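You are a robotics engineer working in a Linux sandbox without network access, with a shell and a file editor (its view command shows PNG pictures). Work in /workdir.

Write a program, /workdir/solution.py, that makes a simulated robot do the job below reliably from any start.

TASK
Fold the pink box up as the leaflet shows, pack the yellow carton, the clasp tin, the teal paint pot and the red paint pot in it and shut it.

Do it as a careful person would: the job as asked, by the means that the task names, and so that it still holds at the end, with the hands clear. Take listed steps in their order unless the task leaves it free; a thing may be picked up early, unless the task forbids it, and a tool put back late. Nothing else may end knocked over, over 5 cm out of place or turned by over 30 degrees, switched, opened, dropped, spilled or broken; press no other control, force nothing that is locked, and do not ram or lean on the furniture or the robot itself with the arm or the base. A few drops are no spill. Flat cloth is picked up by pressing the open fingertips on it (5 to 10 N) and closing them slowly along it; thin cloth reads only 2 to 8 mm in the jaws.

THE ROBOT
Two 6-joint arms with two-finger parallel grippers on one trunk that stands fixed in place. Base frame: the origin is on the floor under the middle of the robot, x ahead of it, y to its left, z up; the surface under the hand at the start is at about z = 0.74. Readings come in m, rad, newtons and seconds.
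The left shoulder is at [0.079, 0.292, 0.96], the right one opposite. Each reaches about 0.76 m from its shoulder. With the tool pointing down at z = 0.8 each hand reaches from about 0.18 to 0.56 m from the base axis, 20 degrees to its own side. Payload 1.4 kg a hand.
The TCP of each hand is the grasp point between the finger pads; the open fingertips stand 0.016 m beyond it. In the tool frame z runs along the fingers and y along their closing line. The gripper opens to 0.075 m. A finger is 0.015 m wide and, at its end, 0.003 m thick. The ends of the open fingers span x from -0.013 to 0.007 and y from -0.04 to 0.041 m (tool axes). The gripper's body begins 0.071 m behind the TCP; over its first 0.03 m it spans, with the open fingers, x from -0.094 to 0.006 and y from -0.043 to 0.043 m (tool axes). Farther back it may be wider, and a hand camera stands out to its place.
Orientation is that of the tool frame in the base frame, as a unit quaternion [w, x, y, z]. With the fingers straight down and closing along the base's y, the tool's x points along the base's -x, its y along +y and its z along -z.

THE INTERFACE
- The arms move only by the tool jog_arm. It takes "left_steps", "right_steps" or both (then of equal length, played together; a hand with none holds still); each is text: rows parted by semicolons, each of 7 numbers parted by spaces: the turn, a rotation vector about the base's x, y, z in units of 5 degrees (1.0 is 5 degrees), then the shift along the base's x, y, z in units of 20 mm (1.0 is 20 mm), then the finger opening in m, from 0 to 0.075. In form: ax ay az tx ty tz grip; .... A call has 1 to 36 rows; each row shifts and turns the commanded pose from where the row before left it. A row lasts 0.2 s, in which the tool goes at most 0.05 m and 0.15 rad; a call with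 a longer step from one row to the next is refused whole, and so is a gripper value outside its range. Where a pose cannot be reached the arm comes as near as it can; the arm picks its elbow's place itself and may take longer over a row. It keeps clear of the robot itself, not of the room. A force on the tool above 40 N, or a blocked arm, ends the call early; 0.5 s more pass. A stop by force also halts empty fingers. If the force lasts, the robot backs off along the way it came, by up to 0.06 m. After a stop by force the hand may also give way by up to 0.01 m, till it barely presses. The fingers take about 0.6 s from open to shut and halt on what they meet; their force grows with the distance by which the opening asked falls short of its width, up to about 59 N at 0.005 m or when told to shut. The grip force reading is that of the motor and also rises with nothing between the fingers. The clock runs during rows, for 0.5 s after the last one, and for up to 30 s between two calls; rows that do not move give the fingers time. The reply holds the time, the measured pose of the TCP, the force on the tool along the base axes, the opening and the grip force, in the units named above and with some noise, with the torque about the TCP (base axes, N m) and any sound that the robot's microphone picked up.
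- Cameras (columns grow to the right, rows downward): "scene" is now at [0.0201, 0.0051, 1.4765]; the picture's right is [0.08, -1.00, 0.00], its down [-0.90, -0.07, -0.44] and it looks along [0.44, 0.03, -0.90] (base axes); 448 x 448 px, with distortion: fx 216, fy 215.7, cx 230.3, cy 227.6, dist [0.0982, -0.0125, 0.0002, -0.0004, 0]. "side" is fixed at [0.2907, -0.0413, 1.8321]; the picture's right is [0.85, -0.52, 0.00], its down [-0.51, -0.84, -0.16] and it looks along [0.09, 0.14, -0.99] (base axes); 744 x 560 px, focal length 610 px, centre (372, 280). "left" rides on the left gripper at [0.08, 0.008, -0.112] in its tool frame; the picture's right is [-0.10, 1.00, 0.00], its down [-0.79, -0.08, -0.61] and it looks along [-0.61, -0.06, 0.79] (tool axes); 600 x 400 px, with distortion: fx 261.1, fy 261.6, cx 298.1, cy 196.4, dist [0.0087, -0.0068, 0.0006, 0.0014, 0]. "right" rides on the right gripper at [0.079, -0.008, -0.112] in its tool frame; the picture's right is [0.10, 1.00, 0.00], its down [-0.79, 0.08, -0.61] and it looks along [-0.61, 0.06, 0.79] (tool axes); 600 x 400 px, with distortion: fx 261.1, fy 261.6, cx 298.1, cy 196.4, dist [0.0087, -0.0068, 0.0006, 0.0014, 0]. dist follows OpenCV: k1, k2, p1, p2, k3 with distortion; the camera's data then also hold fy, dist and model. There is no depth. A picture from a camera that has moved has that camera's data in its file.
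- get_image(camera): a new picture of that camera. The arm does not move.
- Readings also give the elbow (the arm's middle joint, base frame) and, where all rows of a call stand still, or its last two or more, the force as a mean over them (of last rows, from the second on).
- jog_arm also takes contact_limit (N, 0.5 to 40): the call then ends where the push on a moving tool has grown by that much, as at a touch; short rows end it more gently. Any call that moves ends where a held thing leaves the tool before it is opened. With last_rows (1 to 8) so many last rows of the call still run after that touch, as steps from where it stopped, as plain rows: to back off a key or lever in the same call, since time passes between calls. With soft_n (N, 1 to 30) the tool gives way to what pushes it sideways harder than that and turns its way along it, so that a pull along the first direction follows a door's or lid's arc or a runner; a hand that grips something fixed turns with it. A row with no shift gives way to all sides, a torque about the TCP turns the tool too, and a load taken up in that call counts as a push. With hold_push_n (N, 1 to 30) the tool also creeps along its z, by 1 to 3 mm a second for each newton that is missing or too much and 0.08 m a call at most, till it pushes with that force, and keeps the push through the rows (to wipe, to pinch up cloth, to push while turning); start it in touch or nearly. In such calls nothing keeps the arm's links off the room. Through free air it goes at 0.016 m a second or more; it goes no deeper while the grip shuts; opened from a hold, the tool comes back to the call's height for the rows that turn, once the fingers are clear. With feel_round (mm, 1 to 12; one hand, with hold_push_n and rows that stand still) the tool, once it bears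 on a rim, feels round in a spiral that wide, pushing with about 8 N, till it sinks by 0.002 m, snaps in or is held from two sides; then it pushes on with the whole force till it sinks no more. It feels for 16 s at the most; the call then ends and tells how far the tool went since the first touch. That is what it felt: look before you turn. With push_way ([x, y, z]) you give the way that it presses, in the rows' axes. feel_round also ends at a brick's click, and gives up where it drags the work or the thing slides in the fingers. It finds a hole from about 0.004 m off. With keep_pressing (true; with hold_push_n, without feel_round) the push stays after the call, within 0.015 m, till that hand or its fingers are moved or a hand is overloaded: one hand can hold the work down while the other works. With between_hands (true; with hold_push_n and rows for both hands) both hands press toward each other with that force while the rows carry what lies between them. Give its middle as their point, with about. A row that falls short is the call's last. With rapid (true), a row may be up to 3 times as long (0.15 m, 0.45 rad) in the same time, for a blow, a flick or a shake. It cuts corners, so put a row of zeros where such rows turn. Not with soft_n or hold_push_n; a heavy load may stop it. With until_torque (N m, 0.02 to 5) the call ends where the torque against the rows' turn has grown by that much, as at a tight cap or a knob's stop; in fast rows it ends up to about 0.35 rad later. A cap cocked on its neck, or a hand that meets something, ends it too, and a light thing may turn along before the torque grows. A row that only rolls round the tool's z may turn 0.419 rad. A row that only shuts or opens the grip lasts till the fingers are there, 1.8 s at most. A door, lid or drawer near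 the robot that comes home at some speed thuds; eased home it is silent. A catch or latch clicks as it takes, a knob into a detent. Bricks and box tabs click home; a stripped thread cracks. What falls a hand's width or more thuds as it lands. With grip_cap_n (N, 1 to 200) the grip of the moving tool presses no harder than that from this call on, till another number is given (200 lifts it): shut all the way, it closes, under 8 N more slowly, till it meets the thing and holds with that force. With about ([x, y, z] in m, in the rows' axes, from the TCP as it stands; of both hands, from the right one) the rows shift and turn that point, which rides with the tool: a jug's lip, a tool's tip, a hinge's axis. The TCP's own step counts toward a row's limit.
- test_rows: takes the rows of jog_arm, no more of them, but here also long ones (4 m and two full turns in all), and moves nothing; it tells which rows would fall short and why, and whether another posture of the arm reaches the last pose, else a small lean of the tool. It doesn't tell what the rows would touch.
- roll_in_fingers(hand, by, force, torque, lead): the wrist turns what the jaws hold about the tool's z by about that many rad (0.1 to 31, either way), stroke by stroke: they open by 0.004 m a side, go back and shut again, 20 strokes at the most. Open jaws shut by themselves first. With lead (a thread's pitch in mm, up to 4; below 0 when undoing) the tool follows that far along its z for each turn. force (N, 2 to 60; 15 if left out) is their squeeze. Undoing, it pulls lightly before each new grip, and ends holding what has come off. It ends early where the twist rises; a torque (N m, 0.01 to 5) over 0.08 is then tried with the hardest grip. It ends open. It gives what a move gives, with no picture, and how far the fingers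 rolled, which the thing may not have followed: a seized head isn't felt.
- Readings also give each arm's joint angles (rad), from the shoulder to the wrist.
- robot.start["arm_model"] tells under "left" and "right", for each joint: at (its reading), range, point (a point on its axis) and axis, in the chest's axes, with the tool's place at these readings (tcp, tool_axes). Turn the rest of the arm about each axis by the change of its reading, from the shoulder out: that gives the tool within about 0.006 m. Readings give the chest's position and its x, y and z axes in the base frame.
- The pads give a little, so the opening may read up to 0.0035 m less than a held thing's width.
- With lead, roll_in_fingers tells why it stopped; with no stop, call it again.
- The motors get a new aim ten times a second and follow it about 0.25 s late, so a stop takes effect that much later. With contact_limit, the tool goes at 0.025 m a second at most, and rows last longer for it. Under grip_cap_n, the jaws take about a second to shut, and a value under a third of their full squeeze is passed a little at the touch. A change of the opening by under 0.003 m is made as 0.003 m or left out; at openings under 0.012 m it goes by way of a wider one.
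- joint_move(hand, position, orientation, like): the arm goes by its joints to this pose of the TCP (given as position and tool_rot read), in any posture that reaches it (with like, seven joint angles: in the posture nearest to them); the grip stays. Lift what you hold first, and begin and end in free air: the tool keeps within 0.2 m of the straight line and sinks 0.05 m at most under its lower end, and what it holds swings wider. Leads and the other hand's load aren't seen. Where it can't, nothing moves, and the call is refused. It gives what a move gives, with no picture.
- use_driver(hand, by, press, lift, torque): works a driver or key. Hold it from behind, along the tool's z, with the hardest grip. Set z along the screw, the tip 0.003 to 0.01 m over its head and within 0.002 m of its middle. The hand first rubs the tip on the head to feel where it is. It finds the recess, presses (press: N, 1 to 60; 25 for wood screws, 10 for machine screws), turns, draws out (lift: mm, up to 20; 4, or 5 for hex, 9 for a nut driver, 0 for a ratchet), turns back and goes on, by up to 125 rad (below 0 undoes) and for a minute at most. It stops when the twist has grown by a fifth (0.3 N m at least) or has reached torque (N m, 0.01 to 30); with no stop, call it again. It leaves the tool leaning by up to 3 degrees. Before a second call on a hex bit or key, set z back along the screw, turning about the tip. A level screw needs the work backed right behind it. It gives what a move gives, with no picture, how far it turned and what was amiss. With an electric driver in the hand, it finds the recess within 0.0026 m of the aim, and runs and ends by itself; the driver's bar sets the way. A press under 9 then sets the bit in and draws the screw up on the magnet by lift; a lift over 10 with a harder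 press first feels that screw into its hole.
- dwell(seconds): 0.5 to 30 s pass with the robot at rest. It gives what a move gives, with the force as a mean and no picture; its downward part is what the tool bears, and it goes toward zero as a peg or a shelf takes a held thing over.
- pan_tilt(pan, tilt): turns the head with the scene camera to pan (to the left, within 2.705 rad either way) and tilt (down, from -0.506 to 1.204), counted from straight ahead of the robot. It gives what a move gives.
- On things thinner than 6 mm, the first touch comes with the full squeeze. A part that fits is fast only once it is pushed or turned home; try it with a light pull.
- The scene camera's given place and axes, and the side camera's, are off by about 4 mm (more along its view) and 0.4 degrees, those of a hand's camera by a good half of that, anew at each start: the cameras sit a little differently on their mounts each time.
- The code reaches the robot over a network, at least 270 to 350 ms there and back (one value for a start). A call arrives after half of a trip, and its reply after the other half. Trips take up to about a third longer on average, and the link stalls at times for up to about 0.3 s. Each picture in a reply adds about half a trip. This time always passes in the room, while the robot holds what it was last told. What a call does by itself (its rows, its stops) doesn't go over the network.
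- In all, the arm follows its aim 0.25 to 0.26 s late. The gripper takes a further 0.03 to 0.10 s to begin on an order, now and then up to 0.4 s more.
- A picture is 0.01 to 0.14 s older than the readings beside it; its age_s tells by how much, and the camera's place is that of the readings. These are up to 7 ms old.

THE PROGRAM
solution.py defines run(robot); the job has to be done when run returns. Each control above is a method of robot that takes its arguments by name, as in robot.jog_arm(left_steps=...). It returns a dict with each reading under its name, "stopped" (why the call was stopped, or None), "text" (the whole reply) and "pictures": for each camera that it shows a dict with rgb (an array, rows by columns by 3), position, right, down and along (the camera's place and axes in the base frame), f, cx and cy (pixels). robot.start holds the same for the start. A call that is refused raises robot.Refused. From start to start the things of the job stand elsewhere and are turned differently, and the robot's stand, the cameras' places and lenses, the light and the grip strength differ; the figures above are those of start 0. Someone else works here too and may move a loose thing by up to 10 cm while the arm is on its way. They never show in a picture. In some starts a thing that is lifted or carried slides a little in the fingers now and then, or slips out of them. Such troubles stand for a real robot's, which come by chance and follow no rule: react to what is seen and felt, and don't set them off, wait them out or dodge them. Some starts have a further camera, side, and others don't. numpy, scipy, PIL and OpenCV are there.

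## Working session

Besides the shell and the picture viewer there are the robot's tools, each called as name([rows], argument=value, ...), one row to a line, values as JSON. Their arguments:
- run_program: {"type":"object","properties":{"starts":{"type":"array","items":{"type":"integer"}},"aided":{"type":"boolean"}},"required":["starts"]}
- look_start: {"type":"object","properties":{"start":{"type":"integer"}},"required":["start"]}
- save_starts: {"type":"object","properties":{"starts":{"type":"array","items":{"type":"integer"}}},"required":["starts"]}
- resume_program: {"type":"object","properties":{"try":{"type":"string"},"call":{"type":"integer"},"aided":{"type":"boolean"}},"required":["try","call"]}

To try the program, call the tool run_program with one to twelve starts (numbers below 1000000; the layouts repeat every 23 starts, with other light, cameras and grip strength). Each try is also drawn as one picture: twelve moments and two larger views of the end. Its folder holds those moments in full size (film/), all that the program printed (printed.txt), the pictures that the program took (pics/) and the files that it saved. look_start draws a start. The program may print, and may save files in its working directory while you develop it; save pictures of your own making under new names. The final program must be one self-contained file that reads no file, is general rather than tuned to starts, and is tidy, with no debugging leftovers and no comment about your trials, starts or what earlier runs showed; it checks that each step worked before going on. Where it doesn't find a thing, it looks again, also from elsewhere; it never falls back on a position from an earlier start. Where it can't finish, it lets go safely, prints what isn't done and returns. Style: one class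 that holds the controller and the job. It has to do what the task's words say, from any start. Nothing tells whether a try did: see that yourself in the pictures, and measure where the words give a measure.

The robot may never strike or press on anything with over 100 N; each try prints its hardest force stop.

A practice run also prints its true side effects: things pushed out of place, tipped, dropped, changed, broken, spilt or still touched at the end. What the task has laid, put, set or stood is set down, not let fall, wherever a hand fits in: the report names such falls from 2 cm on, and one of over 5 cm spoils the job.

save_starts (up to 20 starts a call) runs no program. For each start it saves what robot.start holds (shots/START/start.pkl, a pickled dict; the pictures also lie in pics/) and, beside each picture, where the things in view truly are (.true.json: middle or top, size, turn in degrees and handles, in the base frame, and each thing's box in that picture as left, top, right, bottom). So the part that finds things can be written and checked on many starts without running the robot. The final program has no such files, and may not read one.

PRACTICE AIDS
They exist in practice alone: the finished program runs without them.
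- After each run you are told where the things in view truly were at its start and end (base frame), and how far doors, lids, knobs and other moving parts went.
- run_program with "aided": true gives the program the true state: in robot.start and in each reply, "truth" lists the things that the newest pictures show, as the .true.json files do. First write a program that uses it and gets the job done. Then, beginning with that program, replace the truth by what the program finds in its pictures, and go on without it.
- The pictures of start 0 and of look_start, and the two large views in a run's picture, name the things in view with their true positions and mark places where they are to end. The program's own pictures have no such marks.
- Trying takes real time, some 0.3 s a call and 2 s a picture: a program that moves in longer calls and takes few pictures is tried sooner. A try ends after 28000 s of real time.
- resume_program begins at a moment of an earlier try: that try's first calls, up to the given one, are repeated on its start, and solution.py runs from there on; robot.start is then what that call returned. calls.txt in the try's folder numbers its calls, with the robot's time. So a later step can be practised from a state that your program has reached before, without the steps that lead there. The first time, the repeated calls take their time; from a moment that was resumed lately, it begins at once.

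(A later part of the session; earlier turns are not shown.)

run_program(starts=[23,27,33,35,39,44,29,43], aided=true)

```text
start 23: the program ran to its end; ended at 467 s after 244 calls; force stops 0; side effects: kit box left side is still touched; picture: runs/053_start23/film.png
truly, at the start (base frame, m): pink box middle [0.428, 0.017, 0.741], turned -59.0 degrees; yellow carton middle [0.317, -0.244, 0.753], turned -25.0 degrees; pink box inside top [0.429, 0.018, 0.743], turned -59.0 degrees; clasp tin middle [0.495, -0.202, 0.751], turned -50.0 degrees; teal paint pot middle [0.39, 0.206, 0.756], turned -142.0 degrees; red paint pot middle [0.271, 0.267, 0.756], turned 106.0 degrees; pink box inner wall middle [0.303, -0.058, 0.741], turned to 0.0 degrees (shut 90.0, open 0.0); pink box wall top middle [0.325, -0.045, 0.741], turned to -0.0 degrees (shut 90.0, open 0.0); pink box left side middle [0.372, 0.111, 0.741], turned to 0.0 degrees (shut 90.0, open 0.0); pink box right front ear middle [0.401, -0.126, 0.741], turned to -0.0 degrees (shut 90.0, open 0.0); pink box front wall middle [0.347, -0.032, 0.741], turned to -0.0 degrees (shut 90.0, open 0.0); pink box left back ear middle [0.453, 0.158, 0.741], turned to 0.0 degrees (shut 90.0, open 0.0); pink box left front ear middle [0.289, 0.061, 0.741], turned to -0.0 degrees (shut 90.0, open 0.0); pink box right side middle [0.484, -0.077, 0.741], turned to 0.0 degrees (shut 90.0, open 0.0); pink box left lid wing middle [0.537, 0.197, 0.741], turned to 0.0 degrees (shut 90.0, open 0.0); pink box back wall middle [0.509, 0.065, 0.741], turned to -0.0 degrees (shut 90.0, open 0.0)
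truly, at the end (base frame, m): pink box middle [0.404, 0.008, 0.741], turned -44.0 degrees; yellow carton middle [0.316, -0.309, 0.753], turned 0.0 degrees; pink box inside top [0.405, 0.009, 0.743], turned -44.0 degrees; clasp tin middle [0.546, -0.284, 0.751], turned -65.0 degrees; teal paint pot middle [0.388, 0.27, 0.756], turned -127.0 degrees; red paint pot middle [0.271, 0.267, 0.756], turned 106.0 degrees; pink box left side middle [0.341, 0.068, 0.764], turned to 90.2 degrees (shut 90.0, open 0.0); pink box left back ear middle [0.409, 0.101, 0.764], turned to 83.5 degrees (shut 90.0, open 0.0); pink box wall top middle [0.356, -0.042, 0.787], turned to 77.4 degrees (shut 90.0, open 0.0); pink box left front ear middle [0.315, -0.001, 0.764], turned to 89.6 degrees (shut 90.0, open 0.0); pink box right front ear middle [0.398, -0.082, 0.765], turned to 89.6 degrees (shut 90.0, open 0.0); pink box inner wall middle [0.359, -0.039, 0.766], turned to 101.4 degrees (shut 90.0, open 0.0); pink box front wall middle [0.354, -0.044, 0.764], turned to 89.5 degrees (shut 90.0, open 0.0); pink box back wall middle [0.469, 0.076, 0.742], turned to 0.7 degrees (shut 90.0, open 0.0); pink box right side middle [0.466, -0.052, 0.764], turned to 88.6 degrees (shut 90.0, open 0.0); pink box right back ear middle [0.498, 0.016, 0.765], turned to 83.3 degrees (shut 90.0, open 0.0)
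truly, parts that move: pink box inner wall turns from 90 (shut) to 0 (open) degrees: 0 at the start, 0 to 110 on the way, 101.4 at the end; pink box wall top turns from 90 (shut) to 0 (open) degrees: -0 at the start, -0 to 98.4 on the way, 77.4 at the end; pink box left side turns from 90 (shut) to 0 (open) degrees: 0 at the start, 0 to 141.3 on the way, 90.2 at the end; pink box right front ear turns from 90 (shut) to 0 (open) degrees: -0 at the start, -22.3 to 148.7 on the way, 89.6 at the end; pink box front wall turns from 90 (shut) to 0 (open) degrees: -0 at the start, -0 to 90.7 on the way, 89.5 at the end; pink box left back ear turns from 90 (shut) to 0 (open) degrees: 0 at the start, -14.1 to 157.5 on the way, 83.5 at the end; pink box left front ear turns from 90 (shut) to 0 (open) degrees: -0 at the start, -14.1 to 149.6 on the way, 89.6 at the end; pink box right side turns from 90 (shut) to 0 (open) degrees: 0 at the start, 0 to 144.3 on the way, 88.6 at the end
survey#44 clear_the_way#83 lay_blank#99 fold_sides#157 fold_ears#205 FAIL#244 fold_front: Stuck('the tabs of the inner wall did not snap in') t467

start 27: the program ran to its end; ended at 915 s after 489 calls; force stops 1, the hardest at 40 N; side effects: kit box lid is still touched; picture: runs/053_start27/film.png
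truly, at the start (base frame, m): pink box middle [0.548, 0.127, 0.741], turned 77.0 degrees; yellow carton middle [0.392, -0.309, 0.753], turned 87.0 degrees; pink box inside top [0.546, 0.127, 0.743], turned 77.0 degrees; clasp tin middle [0.321, -0.142, 0.751], turned -121.0 degrees; teal paint pot middle [0.286, 0.299, 0.756], turned 28.0 degrees; red paint pot middle [0.439, -0.088, 0.756], turned 172.0 degrees; pink box lid middle [0.369, 0.167, 0.741], turned to 0.0 degrees (shut 90.0, open 0.0); pink box right lid wing middle [0.388, 0.264, 0.741], turned to 0.0 degrees (shut 90.0, open 0.0); pink box back wall middle [0.456, 0.148, 0.741], turned to -0.0 degrees (shut 90.0, open 0.0); pink box lid flap middle [0.287, 0.186, 0.741], turned to 0.0 degrees (shut 90.0, open 0.0); pink box right back ear middle [0.48, 0.254, 0.741], turned to 0.0 degrees (shut 90.0, open 0.0); pink box left lid wing middle [0.345, 0.071, 0.741], turned to 0.0 degrees (shut 90.0, open 0.0); pink box left back ear middle [0.433, 0.041, 0.741], turned to 0.0 degrees (shut 90.0, open 0.0); pink box right side middle [0.572, 0.233, 0.741], turned to 0.0 degrees (shut 90.0, open 0.0); stepped side panel middle [0.5, 0.432, 0.854], turned -90.0 degrees; pink box left side middle [0.524, 0.02, 0.741], turned to 0.0 degrees (shut 90.0, open 0.0)
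truly, at the end (base frame, m): pink box middle [0.401, 0.085, 0.741], turned -177.0 degrees; yellow carton middle [0.372, 0.062, 0.756], turned 2.0 degrees; pink box inside top [0.401, 0.083, 0.743], turned -177.0 degrees; clasp tin middle [0.444, 0.066, 0.754], turned -167.0 degrees; teal paint pot middle [0.427, 0.117, 0.759], turned 1.0 degrees; red paint pot middle [0.362, 0.111, 0.759], turned 130.0 degrees; pink box back wall middle [0.405, 0.012, 0.764], turned to 86.8 degrees (shut 90.0, open 0.0); pink box lid middle [0.402, 0.077, 0.792], turned to 88.1 degrees (shut 90.0, open 0.0); pink box lid flap middle [0.398, 0.158, 0.788], turned to 38.3 degrees (shut 90.0, open 0.0); pink box wall top middle [0.398, 0.153, 0.787], turned to 80.2 degrees (shut 90.0, open 0.0); pink box right back ear middle [0.343, 0.014, 0.764], turned to 89.3 degrees (shut 90.0, open 0.0); pink box inner wall middle [0.398, 0.15, 0.766], turned to 98.8 degrees (shut 90.0, open 0.0); pink box left back ear middle [0.465, 0.019, 0.764], turned to 89.4 degrees (shut 90.0, open 0.0); pink box front wall middle [0.398, 0.157, 0.764], turned to 89.5 degrees (shut 90.0, open 0.0); pink box right lid wing middle [0.322, 0.078, 0.776], turned to 98.5 degrees (shut 90.0, open 0.0); pink box right front ear middle [0.34, 0.151, 0.765], turned to 89.6 degrees (shut 90.0, open 0.0)
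truly, parts that move: pink box lid turns from 90 (shut) to 0 (open) degrees: 0 at the start, -0.9 to 88.1 on the way, 88.1 at the end; pink box right lid wing turns from 90 (shut) to 0 (open) degrees: 0 at the start, -0.1 to 172 on the way, 98.5 at the end; pink box back wall turns from 90 (shut) to 0 (open) degrees: -0 at the start, -0.1 to 90.7 on the way, 86.8 at the end; pink box lid flap turns from 90 (shut) to 0 (open) degrees: 0 at the start, -0.1 to 123.1 on the way, 38.3 at the end; pink box right back ear turns from 90 (shut) to 0 (open) degrees: 0 at the start, -23.1 to 157 on the way, 89.3 at the end; pink box left lid wing turns from 90 (shut) to 0 (open) degrees: 0 at the start, -0.1 to 172 on the way, 98.9 at the end; pink box left back ear turns from 90 (shut) to 0 (open) degrees: 0 at the start, -25.6 to 159.1 on the way, 89.4 at the end; pink box right side turns from 90 (shut) to 0 (open) degrees: 0 at the start, -0.1 to 144.9 on the way, 88.7 at the end
survey#44 clear_the_way#97 lay_blank#157 fold_sides#218 fold_ears#277 fold_front#318 fold_lid#391 pack_all#465 FAIL#489 close: Stuck('an arm was stopped on its way') t915

start 33: the program ran to its end; ended at 744 s after 372 calls; force stops 1, the hardest at 40 N; side effects: none; picture: runs/053_start33/film.png
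truly, at the start (base frame, m): pink box middle [0.364, 0.107, 0.741], turned -62.0 degrees; yellow carton middle [0.516, -0.107, 0.753], turned 5.0 degrees; pink box inside top [0.366, 0.108, 0.743], turned -62.0 degrees; clasp tin middle [0.355, -0.149, 0.751], turned 8.0 degrees; teal paint pot middle [0.207, 0.249, 0.756], turned 67.0 degrees; red paint pot middle [0.314, 0.336, 0.756], turned -92.0 degrees; pink box left side middle [0.314, 0.204, 0.741], turned to 0.0 degrees (shut 90.0, open 0.0); pink box left back ear middle [0.397, 0.247, 0.741], turned to 0.0 degrees (shut 90.0, open 0.0); pink box left front ear middle [0.228, 0.159, 0.741], turned to -0.0 degrees (shut 90.0, open 0.0); pink box back wall middle [0.448, 0.151, 0.741], turned to -0.0 degrees (shut 90.0, open 0.0); pink box right front ear middle [0.33, -0.034, 0.741], turned to -0.0 degrees (shut 90.0, open 0.0); pink box left lid wing middle [0.483, 0.282, 0.741], turned to 0.0 degrees (shut 90.0, open 0.0); pink box inner wall middle [0.236, 0.04, 0.741], turned to 0.0 degrees (shut 90.0, open 0.0); pink box wall top middle [0.258, 0.052, 0.741], turned to -0.0 degrees (shut 90.0, open 0.0); pink box front wall middle [0.281, 0.064, 0.741], turned to -0.0 degrees (shut 90.0, open 0.0); pink box lid middle [0.527, 0.193, 0.741], turned to -0.0 degrees (shut 90.0, open 0.0)
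truly, at the end (base frame, m): pink box middle [0.405, 0.101, 0.741], turned 180.0 degrees; yellow carton middle [0.376, 0.081, 0.756], turned -1.0 degrees; pink box inside top [0.405, 0.1, 0.743], turned 180.0 degrees; clasp tin middle [0.451, 0.078, 0.754], turned -22.0 degrees; teal paint pot middle [0.207, 0.249, 0.756], turned 67.0 degrees; red paint pot middle [0.314, 0.336, 0.756], turned -92.0 degrees; pink box right front ear middle [0.348, 0.17, 0.765], turned to 89.6 degrees (shut 90.0, open 0.0); pink box right side middle [0.318, 0.102, 0.764], turned to 88.6 degrees (shut 90.0, open 0.0); pink box wall top middle [0.406, 0.17, 0.787], turned to 79.5 degrees (shut 90.0, open 0.0); pink box front wall middle [0.406, 0.173, 0.764], turned to 89.5 degrees (shut 90.0, open 0.0); pink box inner wall middle [0.406, 0.166, 0.766], turned to 99.4 degrees (shut 90.0, open 0.0); green clay dish middle [0.24, 0.476, 0.751], turned -90.0 degrees; pink box right back ear middle [0.343, 0.03, 0.765], turned to 81.1 degrees (shut 90.0, open 0.0); pink box left front ear middle [0.464, 0.169, 0.764], turned to 89.6 degrees (shut 90.0, open 0.0); pink box lid flap middle [0.404, -0.151, 0.8], turned to 51.6 degrees (shut 90.0, open 0.0); price tag middle [0.325, 0.52, 0.765], turned -90.0 degrees
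truly, parts that move: pink box left side turns from 90 (shut) to 0 (open) degrees: 0 at the start, 0 to 140.9 on the way, 90 at the end; pink box left back ear turns from 90 (shut) to 0 (open) degrees: 0 at the start, -13.7 to 153.5 on the way, 80.2 at the end; pink box left front ear turns from 90 (shut) to 0 (open) degrees: -0 at the start, -13.7 to 151 on the way, 89.6 at the end; pink box back wall turns from 90 (shut) to 0 (open) degrees: -0 at the start, -0.2 to 47.4 on the way, 14 at the end; pink box right front ear turns from 90 (shut) to 0 (open) degrees: -0 at the start, -13.8 to 151.7 on the way, 89.6 at the end; pink box left lid wing turns from 90 (shut) to 0 (open) degrees: 0 at the start, -0.1 to 172 on the way, 98.4 at the end; pink box inner wall turns from 90 (shut) to 0 (open) degrees: 0 at the start, 0 to 109.7 on the way, 99.4 at the end; pink box wall top turns from 90 (shut) to 0 (open) degrees: -0 at the start, -0 to 98.3 on the way, 79.5 at the end
survey#44 clear_the_way#75 lay_blank#92 fold_sides#158 fold_ears#211 fold_front#248 fold_lid#333 FAIL#372 pack_all: Stuck('an arm was stopped on its way') t744

start 35: the program ran to its end; ended at 473 s after 247 calls; force stops 0; side effects: kit box left side is still touched; picture: runs/053_start35/film.png
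truly, at the start (base frame, m): pink box middle [0.491, -0.089, 0.741], turned -29.0 degrees; yellow carton middle [0.289, -0.225, 0.753], turned 3.0 degrees; pink box inside top [0.492, -0.088, 0.743], turned -29.0 degrees; clasp tin middle [0.264, -0.104, 0.751], turned -89.0 degrees; teal paint pot middle [0.383, 0.337, 0.756], turned -53.0 degrees; red paint pot middle [0.405, 0.197, 0.756], turned -18.0 degrees; pink box left front ear middle [0.349, -0.12, 0.741], turned to -0.0 degrees (shut 90.0, open 0.0); pink box left side middle [0.396, -0.036, 0.741], turned to 0.0 degrees (shut 90.0, open 0.0); pink box left back ear middle [0.442, 0.046, 0.741], turned to 0.0 degrees (shut 90.0, open 0.0); pink box left lid wing middle [0.497, 0.121, 0.741], turned to 0.0 degrees (shut 90.0, open 0.0); pink box wall top middle [0.432, -0.194, 0.741], turned to -0.0 degrees (shut 90.0, open 0.0); pink box front wall middle [0.445, -0.171, 0.741], turned to -0.0 degrees (shut 90.0, open 0.0); pink box inner wall middle [0.419, -0.216, 0.741], turned to 0.0 degrees (shut 90.0, open 0.0); stepped side panel middle [0.45, 0.432, 0.854], turned -90.0 degrees; green clay dish middle [0.24, 0.426, 0.751], turned -90.0 degrees; price tag middle [0.325, 0.47, 0.765], turned -90.0 degrees
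truly, at the end (base frame, m): pink box middle [0.412, 0.005, 0.741], turned -45.0 degrees; yellow carton middle [0.35, -0.388, 0.753], turned 0.0 degrees; pink box inside top [0.413, 0.006, 0.743], turned -45.0 degrees; clasp tin middle [0.338, -0.293, 0.751], turned -165.0 degrees; teal paint pot middle [0.383, 0.337, 0.756], turned -53.0 degrees; red paint pot middle [0.41, 0.257, 0.756], turned -3.0 degrees; pink box left side middle [0.35, 0.066, 0.764], turned to 90.4 degrees (shut 90.0, open 0.0); pink box left back ear middle [0.419, 0.099, 0.764], turned to 82.1 degrees (shut 90.0, open 0.0); pink box wall top middle [0.363, -0.044, 0.787], turned to 79.6 degrees (shut 90.0, open 0.0); pink box left front ear middle [0.322, -0.003, 0.764], turned to 89.6 degrees (shut 90.0, open 0.0); pink box right front ear middle [0.405, -0.085, 0.765], turned to 89.6 degrees (shut 90.0, open 0.0); pink box inner wall middle [0.366, -0.041, 0.766], turned to 99.4 degrees (shut 90.0, open 0.0); pink box front wall middle [0.361, -0.046, 0.764], turned to 89.5 degrees (shut 90.0, open 0.0); pink box back wall middle [0.478, 0.072, 0.742], turned to 0.6 degrees (shut 90.0, open 0.0); pink box right side middle [0.473, -0.056, 0.764], turned to 88.6 degrees (shut 90.0, open 0.0); pink box right back ear middle [0.506, 0.012, 0.765], turned to 82.5 degrees (shut 90.0, open 0.0)
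truly, parts that move: pink box left front ear turns from 90 (shut) to 0 (open) degrees: -0 at the start, -19.9 to 147.3 on the way, 89.6 at the end; pink box left side turns from 90 (shut) to 0 (open) degrees: 0 at the start, 0 to 143.5 on the way, 90.4 at the end; pink box left back ear turns from 90 (shut) to 0 (open) degrees: 0 at the start, -19.9 to 155.2 on the way, 82.1 at the end; pink box left lid wing turns from 90 (shut) to 0 (open) degrees: 0 at the start, -0.2 to 1.3 on the way, 1.2 at the end; pink box wall top turns from 90 (shut) to 0 (open) degrees: -0 at the start, -0.1 to 98.3 on the way, 79.6 at the end; pink box front wall turns from 90 (shut) to 0 (open) degrees: -0 at the start, -0 to 90.7 on the way, 89.5 at the end; pink box inner wall turns from 90 (shut) to 0 (open) degrees: 0 at the start, 0 to 109.1 on the way, 99.4 at the end; pink box back wall turns from 90 (shut) to 0 (open) degrees: -0 at the start, -0.1 to 15 on the way, 0.6 at the end
survey#44 clear_the_way#82 lay_blank#109 fold_sides#158 fold_ears#204 FAIL#247 fold_front: Stuck('the tabs of the inner wall did not snap in') t473

start 39: the program ran to its end; ended at 951 s after 468 calls; force stops 0; side effects: kit box left side is still touched; picture: runs/053_start39/film.png
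truly, at the start (base frame, m): pink box middle [0.513, 0.008, 0.741], turned 89.0 degrees; yellow carton middle [0.27, -0.183, 0.753], turned -33.0 degrees; pink box inside top [0.511, 0.008, 0.743], turned 89.0 degrees; clasp tin middle [0.379, -0.196, 0.751], turned -104.0 degrees; teal paint pot middle [0.504, 0.25, 0.756], turned -113.0 degrees; red paint pot middle [0.344, 0.213, 0.756], turned 101.0 degrees; pink box left lid wing middle [0.326, -0.089, 0.742], turned to 0.0 degrees (shut 90.0, open 0.0); pink box left back ear middle [0.418, -0.1, 0.742], turned to 0.0 degrees (shut 90.0, open 0.0); pink box lid middle [0.33, 0.01, 0.742], turned to -0.0 degrees (shut 90.0, open 0.0); pink box lid flap middle [0.245, 0.011, 0.741], turned to 0.0 degrees (shut 90.0, open 0.0); pink box back wall middle [0.419, 0.009, 0.742], turned to 0.0 degrees (shut 90.0, open 0.0); pink box right lid wing middle [0.328, 0.109, 0.742], turned to 0.0 degrees (shut 90.0, open 0.0); pink box left side middle [0.512, -0.101, 0.741], turned to 0.0 degrees (shut 90.0, open 0.0); pink box right back ear middle [0.421, 0.118, 0.741], turned to 0.0 degrees (shut 90.0, open 0.0); pink box right side middle [0.514, 0.117, 0.741], turned to -0.0 degrees (shut 90.0, open 0.0); pink box left front ear middle [0.609, -0.102, 0.741], turned to -0.0 degrees (shut 90.0, open 0.0)
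truly, at the end (base frame, m): pink box middle [0.408, -0.004, 0.741], turned -45.0 degrees; yellow carton middle [0.248, -0.268, 0.753], turned -35.0 degrees; pink box inside top [0.409, -0.003, 0.743], turned -45.0 degrees; clasp tin middle [0.346, -0.356, 0.751], turned -134.0 degrees; teal paint pot middle [0.512, 0.287, 0.756], turned -113.0 degrees; red paint pot middle [0.358, 0.275, 0.756], turned 116.0 degrees; pink box left side middle [0.346, 0.057, 0.764], turned to 89.1 degrees (shut 90.0, open 0.0); pink box left back ear middle [0.414, 0.09, 0.764], turned to 82.7 degrees (shut 90.0, open 0.0); pink box left front ear middle [0.315, -0.014, 0.764], turned to 81.1 degrees (shut 90.0, open 0.0); pink box inner wall middle [0.306, -0.108, 0.742], turned to 0.1 degrees (shut 90.0, open 0.0); pink box back wall middle [0.474, 0.063, 0.741], turned to 0.0 degrees (shut 90.0, open 0.0); pink box wall top middle [0.324, -0.089, 0.742], turned to 0.1 degrees (shut 90.0, open 0.0); pink box front wall middle [0.342, -0.071, 0.742], turned to 0.1 degrees (shut 90.0, open 0.0); pink box right front ear middle [0.402, -0.102, 0.77], turned to 78.5 degrees (shut 90.0, open 0.0); pink box right back ear middle [0.505, -0.001, 0.769], turned to 85.8 degrees (shut 90.0, open 0.0); pink box left lid wing middle [0.468, 0.198, 0.742], turned to 0.1 degrees (shut 90.0, open 0.0)
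truly, parts that move: pink box left lid wing turns from 90 (shut) to 0 (open) degrees: 0 at the start, -0.1 to 0.6 on the way, 0.1 at the end; pink box left back ear turns from 90 (shut) to 0 (open) degrees: 0 at the start, -12.4 to 156.4 on the way, 82.7 at the end; pink box lid turns from 90 (shut) to 0 (open) degrees: -0 at the start, -0.2 to 0.3 on the way, 0 at the end; pink box lid flap turns from 90 (shut) to 0 (open) degrees: 0 at the start, 0 to 0.7 on the way, 0.7 at the end; pink box back wall turns from 90 (shut) to 0 (open) degrees: 0 at the start, -0.1 to 11.7 on the way, 0 at the end; pink box right lid wing turns from 90 (shut) to 0 (open) degrees: 0 at the start, -0.4 to 1.4 on the way, 1.2 at the end; pink box left side turns from 90 (shut) to 0 (open) degrees: 0 at the start, -0.1 to 140.4 on the way, 89.1 at the end; pink box right back ear turns from 90 (shut) to 0 (open) degrees: 0 at the start, -6.9 to 160.7 on the way, 85.8 at the end
survey#44 clear_the_way#97 lay_blank#190 fold_sides#338 fold_ears#456 FAIL#468 fold_front: Stuck('an arm was stopped on its way') t951

start 44: the program ran to its end; ended at 438 s after 228 calls; force stops 0; side effects: kit box left side is still touched; picture: runs/053_start44/film.png
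truly, at the start (base frame, m): pink box middle [0.36, -0.1, 0.741], turned -54.0 degrees; yellow carton middle [0.644, -0.253, 0.753], turned 62.0 degrees; pink box inside top [0.361, -0.099, 0.743], turned -54.0 degrees; clasp tin middle [0.316, -0.311, 0.751], turned 44.0 degrees; teal paint pot middle [0.26, 0.159, 0.756], turned -152.0 degrees; red paint pot middle [0.509, 0.193, 0.756], turned 75.0 degrees; pink box left side middle [0.296, -0.012, 0.741], turned to 0.0 degrees (shut 90.0, open 0.0); pink box left back ear middle [0.371, 0.043, 0.741], turned to 0.0 degrees (shut 90.0, open 0.0); pink box left front ear middle [0.218, -0.07, 0.741], turned to -0.0 degrees (shut 90.0, open 0.0); pink box left lid wing middle [0.452, 0.089, 0.741], turned to 0.0 degrees (shut 90.0, open 0.0); pink box back wall middle [0.436, -0.045, 0.741], turned to -0.0 degrees (shut 90.0, open 0.0); pink box right front ear middle [0.346, -0.246, 0.741], turned to -0.0 degrees (shut 90.0, open 0.0); pink box front wall middle [0.284, -0.156, 0.741], turned to -0.0 degrees (shut 90.0, open 0.0); pink box wall top middle [0.263, -0.171, 0.741], turned to -0.0 degrees (shut 90.0, open 0.0); pink box inner wall middle [0.243, -0.187, 0.741], turned to -0.0 degrees (shut 90.0, open 0.0); pink box right side middle [0.425, -0.189, 0.741], turned to 0.0 degrees (shut 90.0, open 0.0)
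truly, at the end (base frame, m): pink box middle [0.401, -0.028, 0.741], turned -44.0 degrees; yellow carton middle [0.556, -0.33, 0.753], turned 0.0 degrees; pink box inside top [0.402, -0.027, 0.743], turned -44.0 degrees; clasp tin middle [0.316, -0.311, 0.751], turned 44.0 degrees; teal paint pot middle [0.26, 0.159, 0.756], turned -152.0 degrees; red paint pot middle [0.506, 0.255, 0.756], turned 90.0 degrees; pink box left side middle [0.339, 0.032, 0.764], turned to 90.2 degrees (shut 90.0, open 0.0); pink box left back ear middle [0.407, 0.066, 0.764], turned to 83.0 degrees (shut 90.0, open 0.0); pink box wall top middle [0.353, -0.077, 0.787], turned to 78.6 degrees (shut 90.0, open 0.0); pink box left front ear middle [0.311, -0.037, 0.764], turned to 89.6 degrees (shut 90.0, open 0.0); pink box right front ear middle [0.395, -0.118, 0.765], turned to 89.6 degrees (shut 90.0, open 0.0); pink box inner wall middle [0.355, -0.074, 0.766], turned to 100.3 degrees (shut 90.0, open 0.0); pink box front wall middle [0.351, -0.079, 0.764], turned to 89.5 degrees (shut 90.0, open 0.0); pink box back wall middle [0.466, 0.04, 0.742], turned to 0.6 degrees (shut 90.0, open 0.0); pink box right side middle [0.463, -0.089, 0.764], turned to 88.6 degrees (shut 90.0, open 0.0); pink box right back ear middle [0.495, -0.02, 0.764], turned to 81.7 degrees (shut 90.0, open 0.0)
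truly, parts that move: pink box left side turns from 90 (shut) to 0 (open) degrees: 0 at the start, 0 to 142.3 on the way, 90.2 at the end; pink box left back ear turns from 90 (shut) to 0 (open) degrees: 0 at the start, -16.2 to 155.9 on the way, 83 at the end; pink box left front ear turns from 90 (shut) to 0 (open) degrees: -0 at the start, -16.2 to 153.8 on the way, 89.6 at the end; pink box left lid wing turns from 90 (shut) to 0 (open) degrees: 0 at the start, -0.1 to 1.4 on the way, 1.2 at the end; pink box back wall turns from 90 (shut) to 0 (open) degrees: -0 at the start, -0.1 to 15.5 on the way, 0.6 at the end; pink box right front ear turns from 90 (shut) to 0 (open) degrees: -0 at the start, -29.3 to 149 on the way, 89.6 at the end; pink box front wall turns from 90 (shut) to 0 (open) degrees: -0 at the start, -0 to 91 on the way, 89.5 at the end; pink box wall top turns from 90 (shut) to 0 (open) degrees: -0 at the start, -0 to 98.3 on the way, 78.6 at the end
survey#44 clear_the_way#77 lay_blank#92 fold_sides#143 fold_ears#192 FAIL#228 fold_front: Stuck('the tabs of the inner wall did not snap in') t438

start 29: the program ran to its end; ended at 183 s after 94 calls; force stops 0; side effects: none; picture: runs/053_start29/film.png
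truly, at the start (base frame, m): pink box middle [0.42, -0.022, 0.741], turned -106.0 degrees; yellow carton middle [0.284, -0.298, 0.753], turned -34.0 degrees; pink box inside top [0.422, -0.023, 0.743], turned -106.0 degrees; clasp tin middle [0.523, -0.281, 0.751], turned -56.0 degrees; teal paint pot middle [0.553, 0.125, 0.756], turned 108.0 degrees; red paint pot middle [0.29, 0.164, 0.756], turned -164.0 degrees; pink box left front ear middle [0.358, 0.11, 0.741], turned to -0.0 degrees (shut 90.0, open 0.0); pink box wall top middle [0.305, 0.011, 0.741], turned to -0.0 degrees (shut 90.0, open 0.0); pink box inner wall middle [0.281, 0.018, 0.741], turned to 0.0 degrees (shut 90.0, open 0.0); pink box front wall middle [0.33, 0.004, 0.741], turned to -0.0 degrees (shut 90.0, open 0.0); pink box right side middle [0.39, -0.127, 0.741], turned to 0.0 degrees (shut 90.0, open 0.0); pink box left side middle [0.451, 0.083, 0.741], turned to 0.0 degrees (shut 90.0, open 0.0); pink box right back ear middle [0.48, -0.153, 0.741], turned to 0.0 degrees (shut 90.0, open 0.0); pink box right front ear middle [0.297, -0.1, 0.741], turned to -0.0 degrees (shut 90.0, open 0.0); green clay dish middle [0.29, 0.326, 0.751], turned -90.0 degrees; pink box right lid wing middle [0.572, -0.169, 0.741], turned to 0.0 degrees (shut 90.0, open 0.0)
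truly, at the end (base frame, m): pink box middle [0.396, -0.034, 0.742], turned -94.0 degrees; yellow carton middle [0.284, -0.298, 0.753], turned -34.0 degrees; pink box inside top [0.398, -0.034, 0.743], turned -94.0 degrees; clasp tin middle [0.556, -0.318, 0.751], turned -56.0 degrees; teal paint pot middle [0.532, 0.243, 0.756], turned 125.0 degrees; red paint pot middle [0.29, 0.164, 0.756], turned -164.0 degrees; green clay dish middle [0.29, 0.326, 0.751], turned -90.0 degrees; price tag middle [0.375, 0.37, 0.765], turned -90.0 degrees; pink clay dish middle [0.29, 0.414, 0.751], turned -90.0 degrees; card holder middle [0.375, 0.37, 0.747], turned -90.0 degrees; stepped side panel middle [0.5, 0.332, 0.854], turned -90.0 degrees; pink box right front ear middle [0.292, -0.136, 0.742], turned to 0.0 degrees (shut 90.0, open 0.0); stepped side panel middle [0.5, 0.408, 0.854], turned -90.0 degrees; pink box right side middle [0.388, -0.143, 0.742], turned to 0.1 degrees (shut 90.0, open 0.0); pink box left front ear middle [0.307, 0.081, 0.742], turned to 0.2 degrees (shut 90.0, open 0.0); green cat key ring middle [0.28, 0.537, 0.773], turned -90.0 degrees
truly, parts that move: pink box left front ear turns from 90 (shut) to 0 (open) degrees: -0 at the start, -0 to 0.2 on the way, 0.2 at the end; pink box wall top turns from 90 (shut) to 0 (open) degrees: -0 at the start, -0 to -0 on the way, 0 at the end; pink box inner wall turns from 90 (shut) to 0 (open) degrees: 0 at the start, 0 to 0 on the way, 0 at the end; pink box front wall turns from 90 (shut) to 0 (open) degrees: -0 at the start, -0 to -0 on the way, 0 at the end; pink box right side turns from 90 (shut) to 0 (open) degrees: 0 at the start, 0 to 0.1 on the way, 0.1 at the end; pink box left side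 turns from 90 (shut) to 0 (open) degrees: 0 at the start, 0 to 0 on the way, -0 at the end; pink box right back ear turns from 90 (shut) to 0 (open) degrees: 0 at the start, 0 to 0.1 on the way, 0.1 at the end; pink box right front ear turns from 90 (shut) to 0 (open) degrees: -0 at the start, -0 to -0 on the way, 0 at the end
survey#44 clear_the_way#74 FAIL#94 lay_blank: Stuck('the box does not look as it should') t183

start 43: the program ran to its end; ended at 486 s after 259 calls; force stops 0; side effects: kit box left side is still touched; picture: runs/053_start43/film.png
truly, at the start (base frame, m): pink box middle [0.438, -0.089, 0.741], turned -101.0 degrees; yellow carton middle [0.438, -0.274, 0.753], turned -158.0 degrees; pink box inside top [0.44, -0.089, 0.743], turned -101.0 degrees; clasp tin middle [0.557, -0.315, 0.751], turned -36.0 degrees; teal paint pot middle [0.574, 0.114, 0.756], turned 104.0 degrees; red paint pot middle [0.61, 0.053, 0.756], turned 150.0 degrees; price tag middle [0.425, 0.42, 0.765], turned -90.0 degrees; pink clay dish middle [0.34, 0.464, 0.751], turned -90.0 degrees; card holder middle [0.425, 0.42, 0.747], turned -90.0 degrees; stepped side panel middle [0.55, 0.458, 0.854], turned -90.0 degrees; green clay dish middle [0.34, 0.376, 0.751], turned -90.0 degrees; green cat key ring middle [0.33, 0.587, 0.773], turned -90.0 degrees; blue bear key ring middle [0.39, 0.587, 0.773], turned -90.0 degrees; stepped side panel middle [0.55, 0.382, 0.854], turned -90.0 degrees; folded t-shirt middle [0.45, -0.613, 0.771], turned -89.0 degrees; folded t-shirt middle [0.441, -0.61, 0.75], turned -91.0 degrees
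truly, at the end (base frame, m): pink box middle [0.41, -0.029, 0.741], turned -44.0 degrees; yellow carton middle [0.361, -0.428, 0.753], turned 180.0 degrees; pink box inside top [0.411, -0.027, 0.743], turned -44.0 degrees; clasp tin middle [0.557, -0.315, 0.751], turned -36.0 degrees; teal paint pot middle [0.448, 0.242, 0.756], turned 103.0 degrees; red paint pot middle [0.529, 0.254, 0.756], turned 179.0 degrees; pink box left side middle [0.348, 0.031, 0.764], turned to 90.9 degrees (shut 90.0, open 0.0); pink box left back ear middle [0.416, 0.065, 0.763], turned to 83.1 degrees (shut 90.0, open 0.0); pink box wall top middle [0.362, -0.078, 0.787], turned to 76.6 degrees (shut 90.0, open 0.0); pink box left front ear middle [0.321, -0.038, 0.764], turned to 89.6 degrees (shut 90.0, open 0.0); pink box right front ear middle [0.404, -0.118, 0.765], turned to 89.6 degrees (shut 90.0, open 0.0); pink box inner wall middle [0.365, -0.075, 0.766], turned to 102.2 degrees (shut 90.0, open 0.0); pink box front wall middle [0.36, -0.08, 0.764], turned to 89.5 degrees (shut 90.0, open 0.0); pink box back wall middle [0.475, 0.039, 0.742], turned to 0.6 degrees (shut 90.0, open 0.0); pink box right side middle [0.472, -0.089, 0.764], turned to 88.5 degrees (shut 90.0, open 0.0); pink box right back ear middle [0.505, -0.02, 0.765], turned to 80.3 degrees (shut 90.0, open 0.0)
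truly, parts that move: pink box right front ear turns from 90 (shut) to 0 (open) degrees: -0 at the start, -30.3 to 149.9 on the way, 89.6 at the end; pink box right side turns from 90 (shut) to 0 (open) degrees: 0 at the start, 0 to 147.5 on the way, 88.5 at the end; pink box inner wall turns from 90 (shut) to 0 (open) degrees: 0 at the start, 0 to 110.1 on the way, 102.2 at the end; pink box wall top turns from 90 (shut) to 0 (open) degrees: -0 at the start, -0 to 98.4 on the way, 76.6 at the end; pink box front wall turns from 90 (shut) to 0 (open) degrees: -0 at the start, -0 to 90.7 on the way, 89.5 at the end; pink box left front ear turns from 90 (shut) to 0 (open) degrees: -0 at the start, -10.5 to 148.8 on the way, 89.6 at the end; pink box left side turns from 90 (shut) to 0 (open) degrees: 0 at the start, -0.1 to 139.6 on the way, 90.9 at the end; pink box back wall turns from 90 (shut) to 0 (open) degrees: -0 at the start, -0.2 to 15.3 on the way, 0.6 at the end
survey#44 clear_the_way#90 lay_blank#113 fold_sides#168 fold_ears#218 FAIL#259 fold_front: Stuck('the tabs of the inner wall did not snap in') t485
```

```bash
cd /workdir; for s in 23 35 44 43; do echo == $s; grep -n "latch\|>>" runs/053_start$s/log.txt | tail -22 | cut -c1-230; done
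```

```text
== 23
209:   >> #229 stopped in row 1 (right hand): the held thing left the tool; the commanded pose is now the measured one
211:#230 t448 latch<fold_front STOP r tip [ 39.9 -55.7   6.5] err [0.  0.  0.1] F [-1  0  0] w20  | 404 10 1 y-43 t0
212:#231 t449 latch<fold_front r tip [ 38.8 -52.9  11.1] err [0.8 6.7 1.1] F [ 2  5 -2] w20  | 404 10 1 y-43 t0
213:#232 t450 latch<fold_front r tip [ 40.6 -60.3  14. ] err [ 2.4 -0.3 -0.9] F [-1 -3 -5] w8 IW=110 | 404 9 3 y-43 t1
214:#233 t451 latch<fold_front r tip [ 39.9 -60.4  14.3] err [ 1.7 -0.3 -0.6] F [ 0  1 -5] w9 LS=91 | 404 9 3 y-43 t1
215:#234 t452 latch<fold_front r tip [ 39.8 -60.9   9.6] err [ 1.6 -0.9 -1.4] F [ 1  0 10] w9 WT=73 IW=107 | 404 9 1 y-43 t0
216:#235 t454 latch<fold_front r tip [ 38.6 -54.    8.9] err [ 0.5  5.7 -1. ] F [ 0 -1 -2] w20 WT=75 IW=104 | 404 9 2 y-43 t0
217:#236 t456 latch<fold_front r tip [ 40.2 -60.7  11.9] err [ 2.  -0.7 -3. ] F [ 0  4 -9] w9  | 404 9 3 y-43 t1
218:#237 t457 latch<fold_front r tip [ 39.6 -60.6  13.9] err [ 1.4 -0.5 -1.1] F [ 0  5 -4] w9  | 404 9 5 y-43 t2
219:#238 t458 latch<fold_front r tip [ 39.2 -62.9   6.7] err [ 1.1 -2.8 -4.2] F [-2 -3 11] w9 WT=76 | 404 8 1 y-44 t0
220:#239 t459 latch<fold_front r tip [ 38.8 -55.    9.2] err [ 0.7  4.7 -0.8] F [-1 -3 -2] w20 IW=102 | 404 8 2 y-44 t0
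221:#240 t460 latch<fold_front r tip [ 40.5 -61.   11.8] err [ 2.3 -0.9 -3.1] F [-1  3 -8] w9  | 404 8 3 y-43 t1
222:#241 t462 latch<fold_front r tip [ 39.3 -61.4  13.5] err [ 1.2 -1.3 -1.5] F [ 0  1 -4] w9  | 404 8 5 y-44 t2
223:#242 t463 latch<fold_front r tip [ 39.  -61.9   7.7] err [ 0.9 -1.8 -3.3] F [ 1 -1  3] w9  | 404 8 2 y-44 t0
224:#243 t465 latch<fold_front r tip [ 38.9 -66.   11.7] err [ 0.8  0.1 -0.3] F [ 2  5 -2] w56  | 404 8 1 y-44 t0
225:#244 t467 let_go<latch<fold_front r tip [ 37.8 -66.6 101.4] err [-0.3 -0.5 -0.6] F [ 0  1 -4] w56  | 404 8 1 y-44 t0
== 35
207:   >> #227 stopped in row 2 (right hand): the held thing left the tool; the commanded pose is now the measured one
213:   >> #232 stopped in row 1 (right hand): the held thing left the tool; the commanded pose is now the measured one
215:#233 t453 latch<fold_front STOP r tip [ 40.5 -53.7   8.6] err [0. 0. 0.] F [ 1  1 -1] w20  | 413 6 1 y-44 t0
216:#234 t454 latch<fold_front r tip [ 38.  -51.6  10.6] err [0.  8.  0.6] F [ 0  0 -2] w20  | 413 6 1 y-44 t0
217:#235 t455 latch<fold_front r tip [ 38.  -58.2  13. ] err [-0.   1.7 -2. ] F [-1  6 -2] w8 IW=109 | 412 6 2 y-44 t1
218:#236 t456 latch<fold_front r tip [ 37.5 -58.2  13.4] err [-0.5  1.7 -1.6] F [0 3 0] w9 LS=91 | 412 6 3 y-44 t1
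219:#237 t458 latch<fold_front r tip [ 37.4 -59.    9. ] err [-0.6  0.9 -2. ] F [0 0 8] w9 WT=73 | 412 6 1 y-44 t0
220:#238 t459 latch<fold_front r tip [ 37.  -51.8   9.4] err [-0.9  7.7 -0.6] F [ 1  4 -2] w20 WT=76 IW=103 | 412 6 1 y-44 t0
221:#239 t460 latch<fold_front r tip [ 37.8 -58.9  11.8] err [-0.4  1.  -3.2] F [-3 -1 -6] w8  | 412 6 3 y-44 t1
222:#240 t462 latch<fold_front r tip [ 37.2 -58.6  13.7] err [-0.9  1.3 -1.3] F [ 0  3 -5] w9 WT=78 | 412 5 4 y-44 t2
223:#241 t464 latch<fold_front r tip [ 36.7 -60.4   7.1] err [-1.2 -0.4 -3.9] F [ 0 -3  9] w9  | 412 5 1 y-45 t0
224:#242 t465 latch<fold_front r tip [ 37.8 -52.6   8.9] err [-0.2  6.9 -1.1] F [ 0  1 -2] w20 IW=100 | 412 5 2 y-45 t0
225:#243 t467 latch<fold_front r tip [ 37.8 -59.1  12.2] err [-0.2  0.9 -2.8] F [ 0  2 -8] w8 WT=80 | 412 5 3 y-45 t1
226:#244 t468 latch<fold_front r tip [ 37.2 -59.1  14.3] err [-0.8  0.9 -0.7] F [ 0 -2 -5] w9  | 412 5 5 y-45 t2
227:#245 t470 latch<fold_front r tip [ 37.2 -59.7   8.4] err [-0.8  0.2 -2.6] F [0 0 2] w9  | 412 5 2 y-45 t0
228:#246 t471 latch<fold_front r tip [ 37.4 -64.8  11.7] err [-0.6  1.2 -0.3] F [ 1  3 -1] w56  | 412 5 1 y-45 t0
229:#247 t473 let_go<latch<fold_front r tip [ 37.  -67.4 101.2] err [-0.9 -1.5 -0.8] F [ 0  1 -3] w56  | 412 5 1 y-45 t0
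== 44
195:#215 t419 latch<fold_front r tip [ 39.9 -52.1   9.9] err [ 1.8  7.5 -0.1] F [ 1  3 -4] w22 LFE=90 RFE=90 FW=89 WT=88 IW=74 | 401 -27 2 y-43 t1
196:#216 t421 latch<fold_front r tip [ 40.6 -60.1  13.4] err [ 2.4  0.  -1.6] F [ 0  0 -6] w8 RS=88 WT=71 IW=109 | 401 -27 4 y-44 t2
197:#217 t422 latch<fold_front r tip [ 40.4 -60.2  13.7] err [ 2.2 -0.  -1.3] F [ 0 -1 -4] w9  | 401 -27 4 y-44 t2
198:#218 t424 latch<fold_front r tip [ 40.2 -60.5   8. ] err [ 2.  -0.5 -3. ] F [2 2 8] w9 WT=73 IW=107 | 401 -27 1 y-44 t0
199:#219 t425 latch<fold_front r tip [ 39.6 -53.6   9.1] err [ 1.4  6.2 -0.9] F [ 1  2 -1] w20 WT=75 IW=104 | 401 -27 2 y-44 t0
200:#220 t426 latch<fold_front r tip [ 40.7 -60.5  11.5] err [ 2.5 -0.3 -3.4] F [ 0  5 -2] w9  | 401 -27 3 y-44 t1
201:#221 t428 latch<fold_front r tip [ 39.  -60.6  12.9] err [ 0.7 -0.4 -2.1] F [ 0  0 -5] w9 WT=77 | 401 -28 4 y-44 t2
202:#222 t429 latch<fold_front r tip [ 40.5 -61.3   7.3] err [ 2.2 -1.1 -3.7] F [-1 -4 11] w9  | 401 -28 1 y-44 t0
203:#223 t431 latch<fold_front r tip [ 39.1 -54.3   8.3] err [ 1.   5.5 -1.6] F [ 0  0 -2] w20 IW=101 | 401 -28 2 y-44 t0
204:#224 t432 latch<fold_front r tip [ 40.4 -60.3  11.3] err [ 2.1 -0.1 -3.6] F [ 0  4 -2] w9  | 401 -28 3 y-44 t1
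205:#225 t433 latch<fold_front r tip [ 39.1 -60.4  12.6] err [ 0.8 -0.2 -2.4] F [ 0  0 -6] w9 WT=79 | 401 -28 4 y-44 t2
206:#226 t434 latch<fold_front r tip [ 39.8 -61.    7.3] err [ 1.6 -0.9 -3.6] F [0 0 4] w9  | 401 -28 2 y-44 t0
207:#227 t436 latch<fold_front r tip [ 39.1 -64.6  10.9] err [ 0.9  1.4 -1. ] F [ 1  5 -2] w56  | 401 -28 1 y-44 t0
208:#228 t438 let_go<latch<fold_front r tip [ 38.6 -64.3 101.8] err [ 0.5  1.9 -0.2] F [ 0  1 -2] w56  | 401 -28 1 y-44 t0
== 43
220:   >> #242 stopped in row 1 (right hand): the held thing left the tool; the commanded pose is now the measured one
225:#246 t466 latch<fold_front r tip [ 39.9 -54.4   9.5] err [ 1.8  5.3 -0.5] F [-1 -4 -3] w21 LS=92 RS=89 FW=88 WT=86 IW=77 | 410 -27 3 y-44 t1
226:#247 t467 latch<fold_front r tip [ 40.3 -61.7  12.6] err [ 2.1 -1.6 -2.4] F [-3 -7 -6] w9 WT=70 IW=110 | 410 -28 5 y-44 t2
227:#248 t469 latch<fold_front r tip [ 39.8 -61.5  12.7] err [ 1.7 -1.4 -2.3] F [ 1  4 -6] w9  | 410 -28 5 y-44 t2
228:#249 t470 latch<fold_front r tip [ 39.8 -61.7   6.3] err [ 1.6 -1.5 -4.7] F [ 0 -4  6] w9  | 410 -28 1 y-44 t0
229:#250 t471 latch<fold_front r tip [ 39.7 -55.4   8. ] err [ 1.6  4.4 -1.9] F [2 3 0] w20 WT=72 IW=93 | 410 -28 2 y-44 t0
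230:#251 t472 latch<fold_front r tip [ 39.7 -61.6  12.3] err [ 1.5 -1.4 -2.7] F [ 1  3 -7] w8 FW=90 WT=70 IW=110 | 410 -28 4 y-44 t2
231:#252 t474 latch<fold_front r tip [ 39.6 -61.7  12.7] err [ 1.4 -1.5 -2.3] F [-1  0 -6] w9  | 410 -28 4 y-44 t2
232:#253 t476 latch<fold_front r tip [ 39.6 -62.7   6.1] err [ 1.4 -2.6 -4.8] F [1 0 9] w9 WT=73 IW=107 | 410 -28 1 y-44 t0
233:#254 t477 latch<fold_front r tip [ 39.  -55.6   8.3] err [ 0.9  4.1 -1.7] F [ 0 -3 -2] w20 WT=75 IW=104 | 410 -28 2 y-44 t0
234:#255 t478 latch<fold_front r tip [ 40.7 -61.8  11.6] err [ 2.4 -1.7 -3.4] F [ 2  5 -8] w9  | 410 -28 4 y-44 t1
235:#256 t480 latch<fold_front r tip [ 40.  -62.3  11.6] err [ 1.8 -2.2 -3.4] F [ 0  1 -6] w9  | 410 -28 4 y-44 t2
236:#257 t482 latch<fold_front r tip [ 39.9 -62.4   7.1] err [ 1.7 -2.2 -3.9] F [-2 -5  3] w9  | 410 -29 1 y-44 t0
237:#258 t484 latch<fold_front r tip [ 38.6 -64.3  10.6] err [ 0.5  1.7 -1.3] F [ 2  4 -2] w56  | 410 -29 1 y-44 t0
238:#259 t485 let_go<latch<fold_front r tip [ 38.5 -64.4 100.9] err [ 0.4  1.5 -1.1] F [ 1  4 -2] w56 WT=77 IW=102 | 410 -29 1 y-44 t0
```

```bash
cd /workdir; for s in 27 33; do echo == $s; grep -n "latch\|>>" runs/053_start$s/log.txt | cut -c1-230; done; echo; grep -n "latch\|click" runs/048_start41/log.txt | cut -c1-230
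```

```text
== 27
97:   >> #117 stopped in row 10 (left hand): the force on the tool passed its limit at 40 N (the readings are from after the stop); the commanded pose is now the measured one
285:   >> #306 stopped in row 1 (right hand): the held thing left the tool; the commanded pose is now the measured one
287:#307 t566 latch<fold_front STOP r tip [ 43.3 -53.1  11.7] err [-0.  -0.1  0. ] F [1 0 0] w20  | 406 7 2 y-43 t0
288:#308 t568 latch<fold_front r tip [ 41.9 -53.3  11.6] err [3.6 6.3 1.7] F [-1 -4  0] w20 WT=77 IW=86 | 406 7 2 y-43 t0
289:#309 t569 latch<fold_front r tip [ 41.2 -60.5  13.7] err [ 2.9 -0.4 -1.2] F [ 2  9 -5] w8 FW=90 WT=69 IW=111 | 405 6 2 y-44 t0
290:#310 t570 latch<fold_front r tip [ 40.8 -60.7  14. ] err [ 2.5 -0.6 -0.9] F [ 2  5 -2] w9  | 405 6 2 y-44 t1
291:#311 t572 latch<fold_front r tip [ 40.  -61.6   9.5] err [ 1.7 -1.6 -1.4] F [ 3  2 11] w9 WT=78 IW=102 | 405 6 1 y-44 t0
292:#312 t573 latch<fold_front r tip [ 38.  -54.6  11.4] err [0.1 5.  1.4] F [0 0 0] w20 IW=100 | 405 6 2 y-44 t0
293:#313 t575 latch<fold_front r tip [ 39.7 -60.6  13.8] err [ 1.5 -0.6 -1.2] F [0 3 0] w9  | 405 6 3 y-44 t1
294:#314 t576 latch<fold_front r tip [ 39.  -60.6  13.8] err [ 0.8 -0.6 -1.2] F [-1  3  0] w9  | 405 6 3 y-44 t1
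295:   >> #315 heard: click, click
296:#315 t577 latch<fold_front r tip [ 37.8 -61.8   8.4] err [-0.3 -1.7 -2.6] F [ 0  0 15] w9 WT=80 | 405 6 1 y-44 t0
297:#316 t579 latch<fold_front r tip [ 37.1 -67.3  10.9] err [-0.9 -1.2 -1.1] F [ 1  5 -2] w56  | 405 6 1 y-44 t0
298:#317 t581 let_go<latch<fold_front r tip [ 37.1 -67.6  98.5] err [-0.9 -1.5 -3.5] F [ 0  0 -3] w56  | 405 6 1 y-44 t0
467:   >> #488 stopped in row 1 (left hand): the held thing left the tool; the commanded pose is now the measured one
== 33
215:   >> #235 stopped in row 2 (right hand): the held thing left the tool; the commanded pose is now the measured one
221:   >> #240 stopped in row 1 (right hand): the held thing left the tool; the commanded pose is now the measured one
223:#241 t464 latch<fold_front STOP r tip [ 41.1 -56.1   9.5] err [0. 0. 0.] F [ 1 -1  1] w20  | 408 45 1 y-44 t0
224:#242 t465 latch<fold_front r tip [ 39.2 -56.   11.2] err [1.1 3.8 1.3] F [-1 -6  0] w20  | 408 45 2 y-44 t0
225:#243 t467 latch<fold_front r tip [ 38.  -62.9  13. ] err [-0.1 -2.7 -2. ] F [-2 -4 -1] w8 IW=110 | 407 44 2 y-44 t1
226:#244 t468 latch<fold_front r tip [ 37.9 -63.2  14.2] err [-0.2 -3.  -0.8] F [ 0  4 -5] w9 LS=92 | 407 44 3 y-44 t1
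227:   >> #245 heard: click, click
228:#245 t470 latch<fold_front r tip [ 38.3 -63.9   7.9] err [ 0.3 -3.6 -3.1] F [-2 -4  8] w10 WT=80 IW=101 | 407 44 1 y-44 t0
229:#246 t472 latch<fold_front r tip [ 37.1 -66.2  10.7] err [-0.8 -0.2 -1.3] F [ 0  5 -1] w56  | 407 44 1 y-44 t0
230:#247 t474 let_go<latch<fold_front r tip [ 37.  -67.1 100.8] err [-1.  -1.1 -1.2] F [ 0  1 -2] w56  | 407 44 1 y-44 t0
248:   >> #265 stopped in row 3 (right hand): the force on the tool passed its limit at 40 N (the readings are from after the stop); the commanded pose is now the measured one
354:   >> #372 left hand out of reach, approached as far as the arm can: row 5 (row 5: the arm would meet the robot's body; short by 0.015 m and 0.052 rad)

236:#240 t470 latch<fold_front r tip [ 38.1 -55.6   9.9] err [-0.1  4.1 -0.1] F [ 2  4 -2] w21 RS=89 RFE=90 FW=89 WT=89 IW=74 | 403 1 1 y-44 t0
237:#241 t472 latch<fold_front r tip [ 38.8 -62.3  13.8] err [ 0.6 -2.2 -1.1] F [ 0  3 -6] w9 LS=92 FW=90 WT=71 IW=109 | 403 1 3 y-44 t1
238:#242 t473 latch<fold_front r tip [ 39.  -62.6  14.4] err [ 0.8 -2.5 -0.6] F [-1 -1 -5] w9 WT=73 IW=107 | 403 1 4 y-44 t2
239:#243 t474 latch<fold_front r tip [ 38.6 -63.4   8.6] err [ 0.5 -3.2 -2.4] F [ 0 -4  9] w9 WT=75 IW=105 | 403 1 1 y-44 t0
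240:#244 t476 latch<fold_front r tip [ 39.5 -56.4  10.3] err [1.3 3.4 0.4] F [ 0  2 -1] w20 WT=77 IW=102 | 403 1 2 y-44 t0
241:#245 t477 latch<fold_front r tip [ 40.2 -63.   13.8] err [ 1.9 -2.8 -1.1] F [-3 -7 -7] w9 WT=78 | 403 1 4 y-44 t2
242:#246 t478 latch<fold_front r tip [ 40.  -62.4  14.3] err [ 1.7 -2.3 -0.6] F [ 0  2 -5] w9  | 403 1 4 y-44 t2
243:#247 t480 latch<fold_front r tip [ 39.3 -64.    8.1] err [ 1.  -3.7 -2.8] F [ 0 -3 11] w9  | 403 1 1 y-44 t0
244:#248 t482 latch<fold_front r tip [ 38.6 -56.4  10.4] err [0.3 3.5 0.5] F [-1 -3 -1] w20 IW=100 | 403 1 2 y-44 t0
245:   >> #249 heard: click, click
246:#249 t483 latch<fold_front r tip [ 39.7 -62.6  12.8] err [ 1.4 -2.5 -2.1] F [ 0  4 -2] w9 WT=80 | 403 1 3 y-44 t1
247:#250 t484 latch<fold_front r tip [ 39.4 -63.   14. ] err [ 1.1 -2.8 -0.9] F [ 0  2 -7] w9  | 403 1 4 y-45 t2
248:#251 t486 latch<fold_front r tip [ 39.5 -63.6   8.5] err [ 1.3 -3.4 -2.5] F [0 0 5] w9  | 403 0 1 y-45 t0
249:#252 t488 latch<fold_front r tip [ 38.  -66.8  11.4] err [-0.2 -0.8 -0.5] F [ 0  4 -1] w56  | 403 0 2 y-45 t0
250:#253 t490 let_go<latch<fold_front r tip [ 36.6 -68.8 102.9] err [-1.5 -2.7  0.9] F [ 1  0 -3] w56  | 403 0 1 y-45 t0
```

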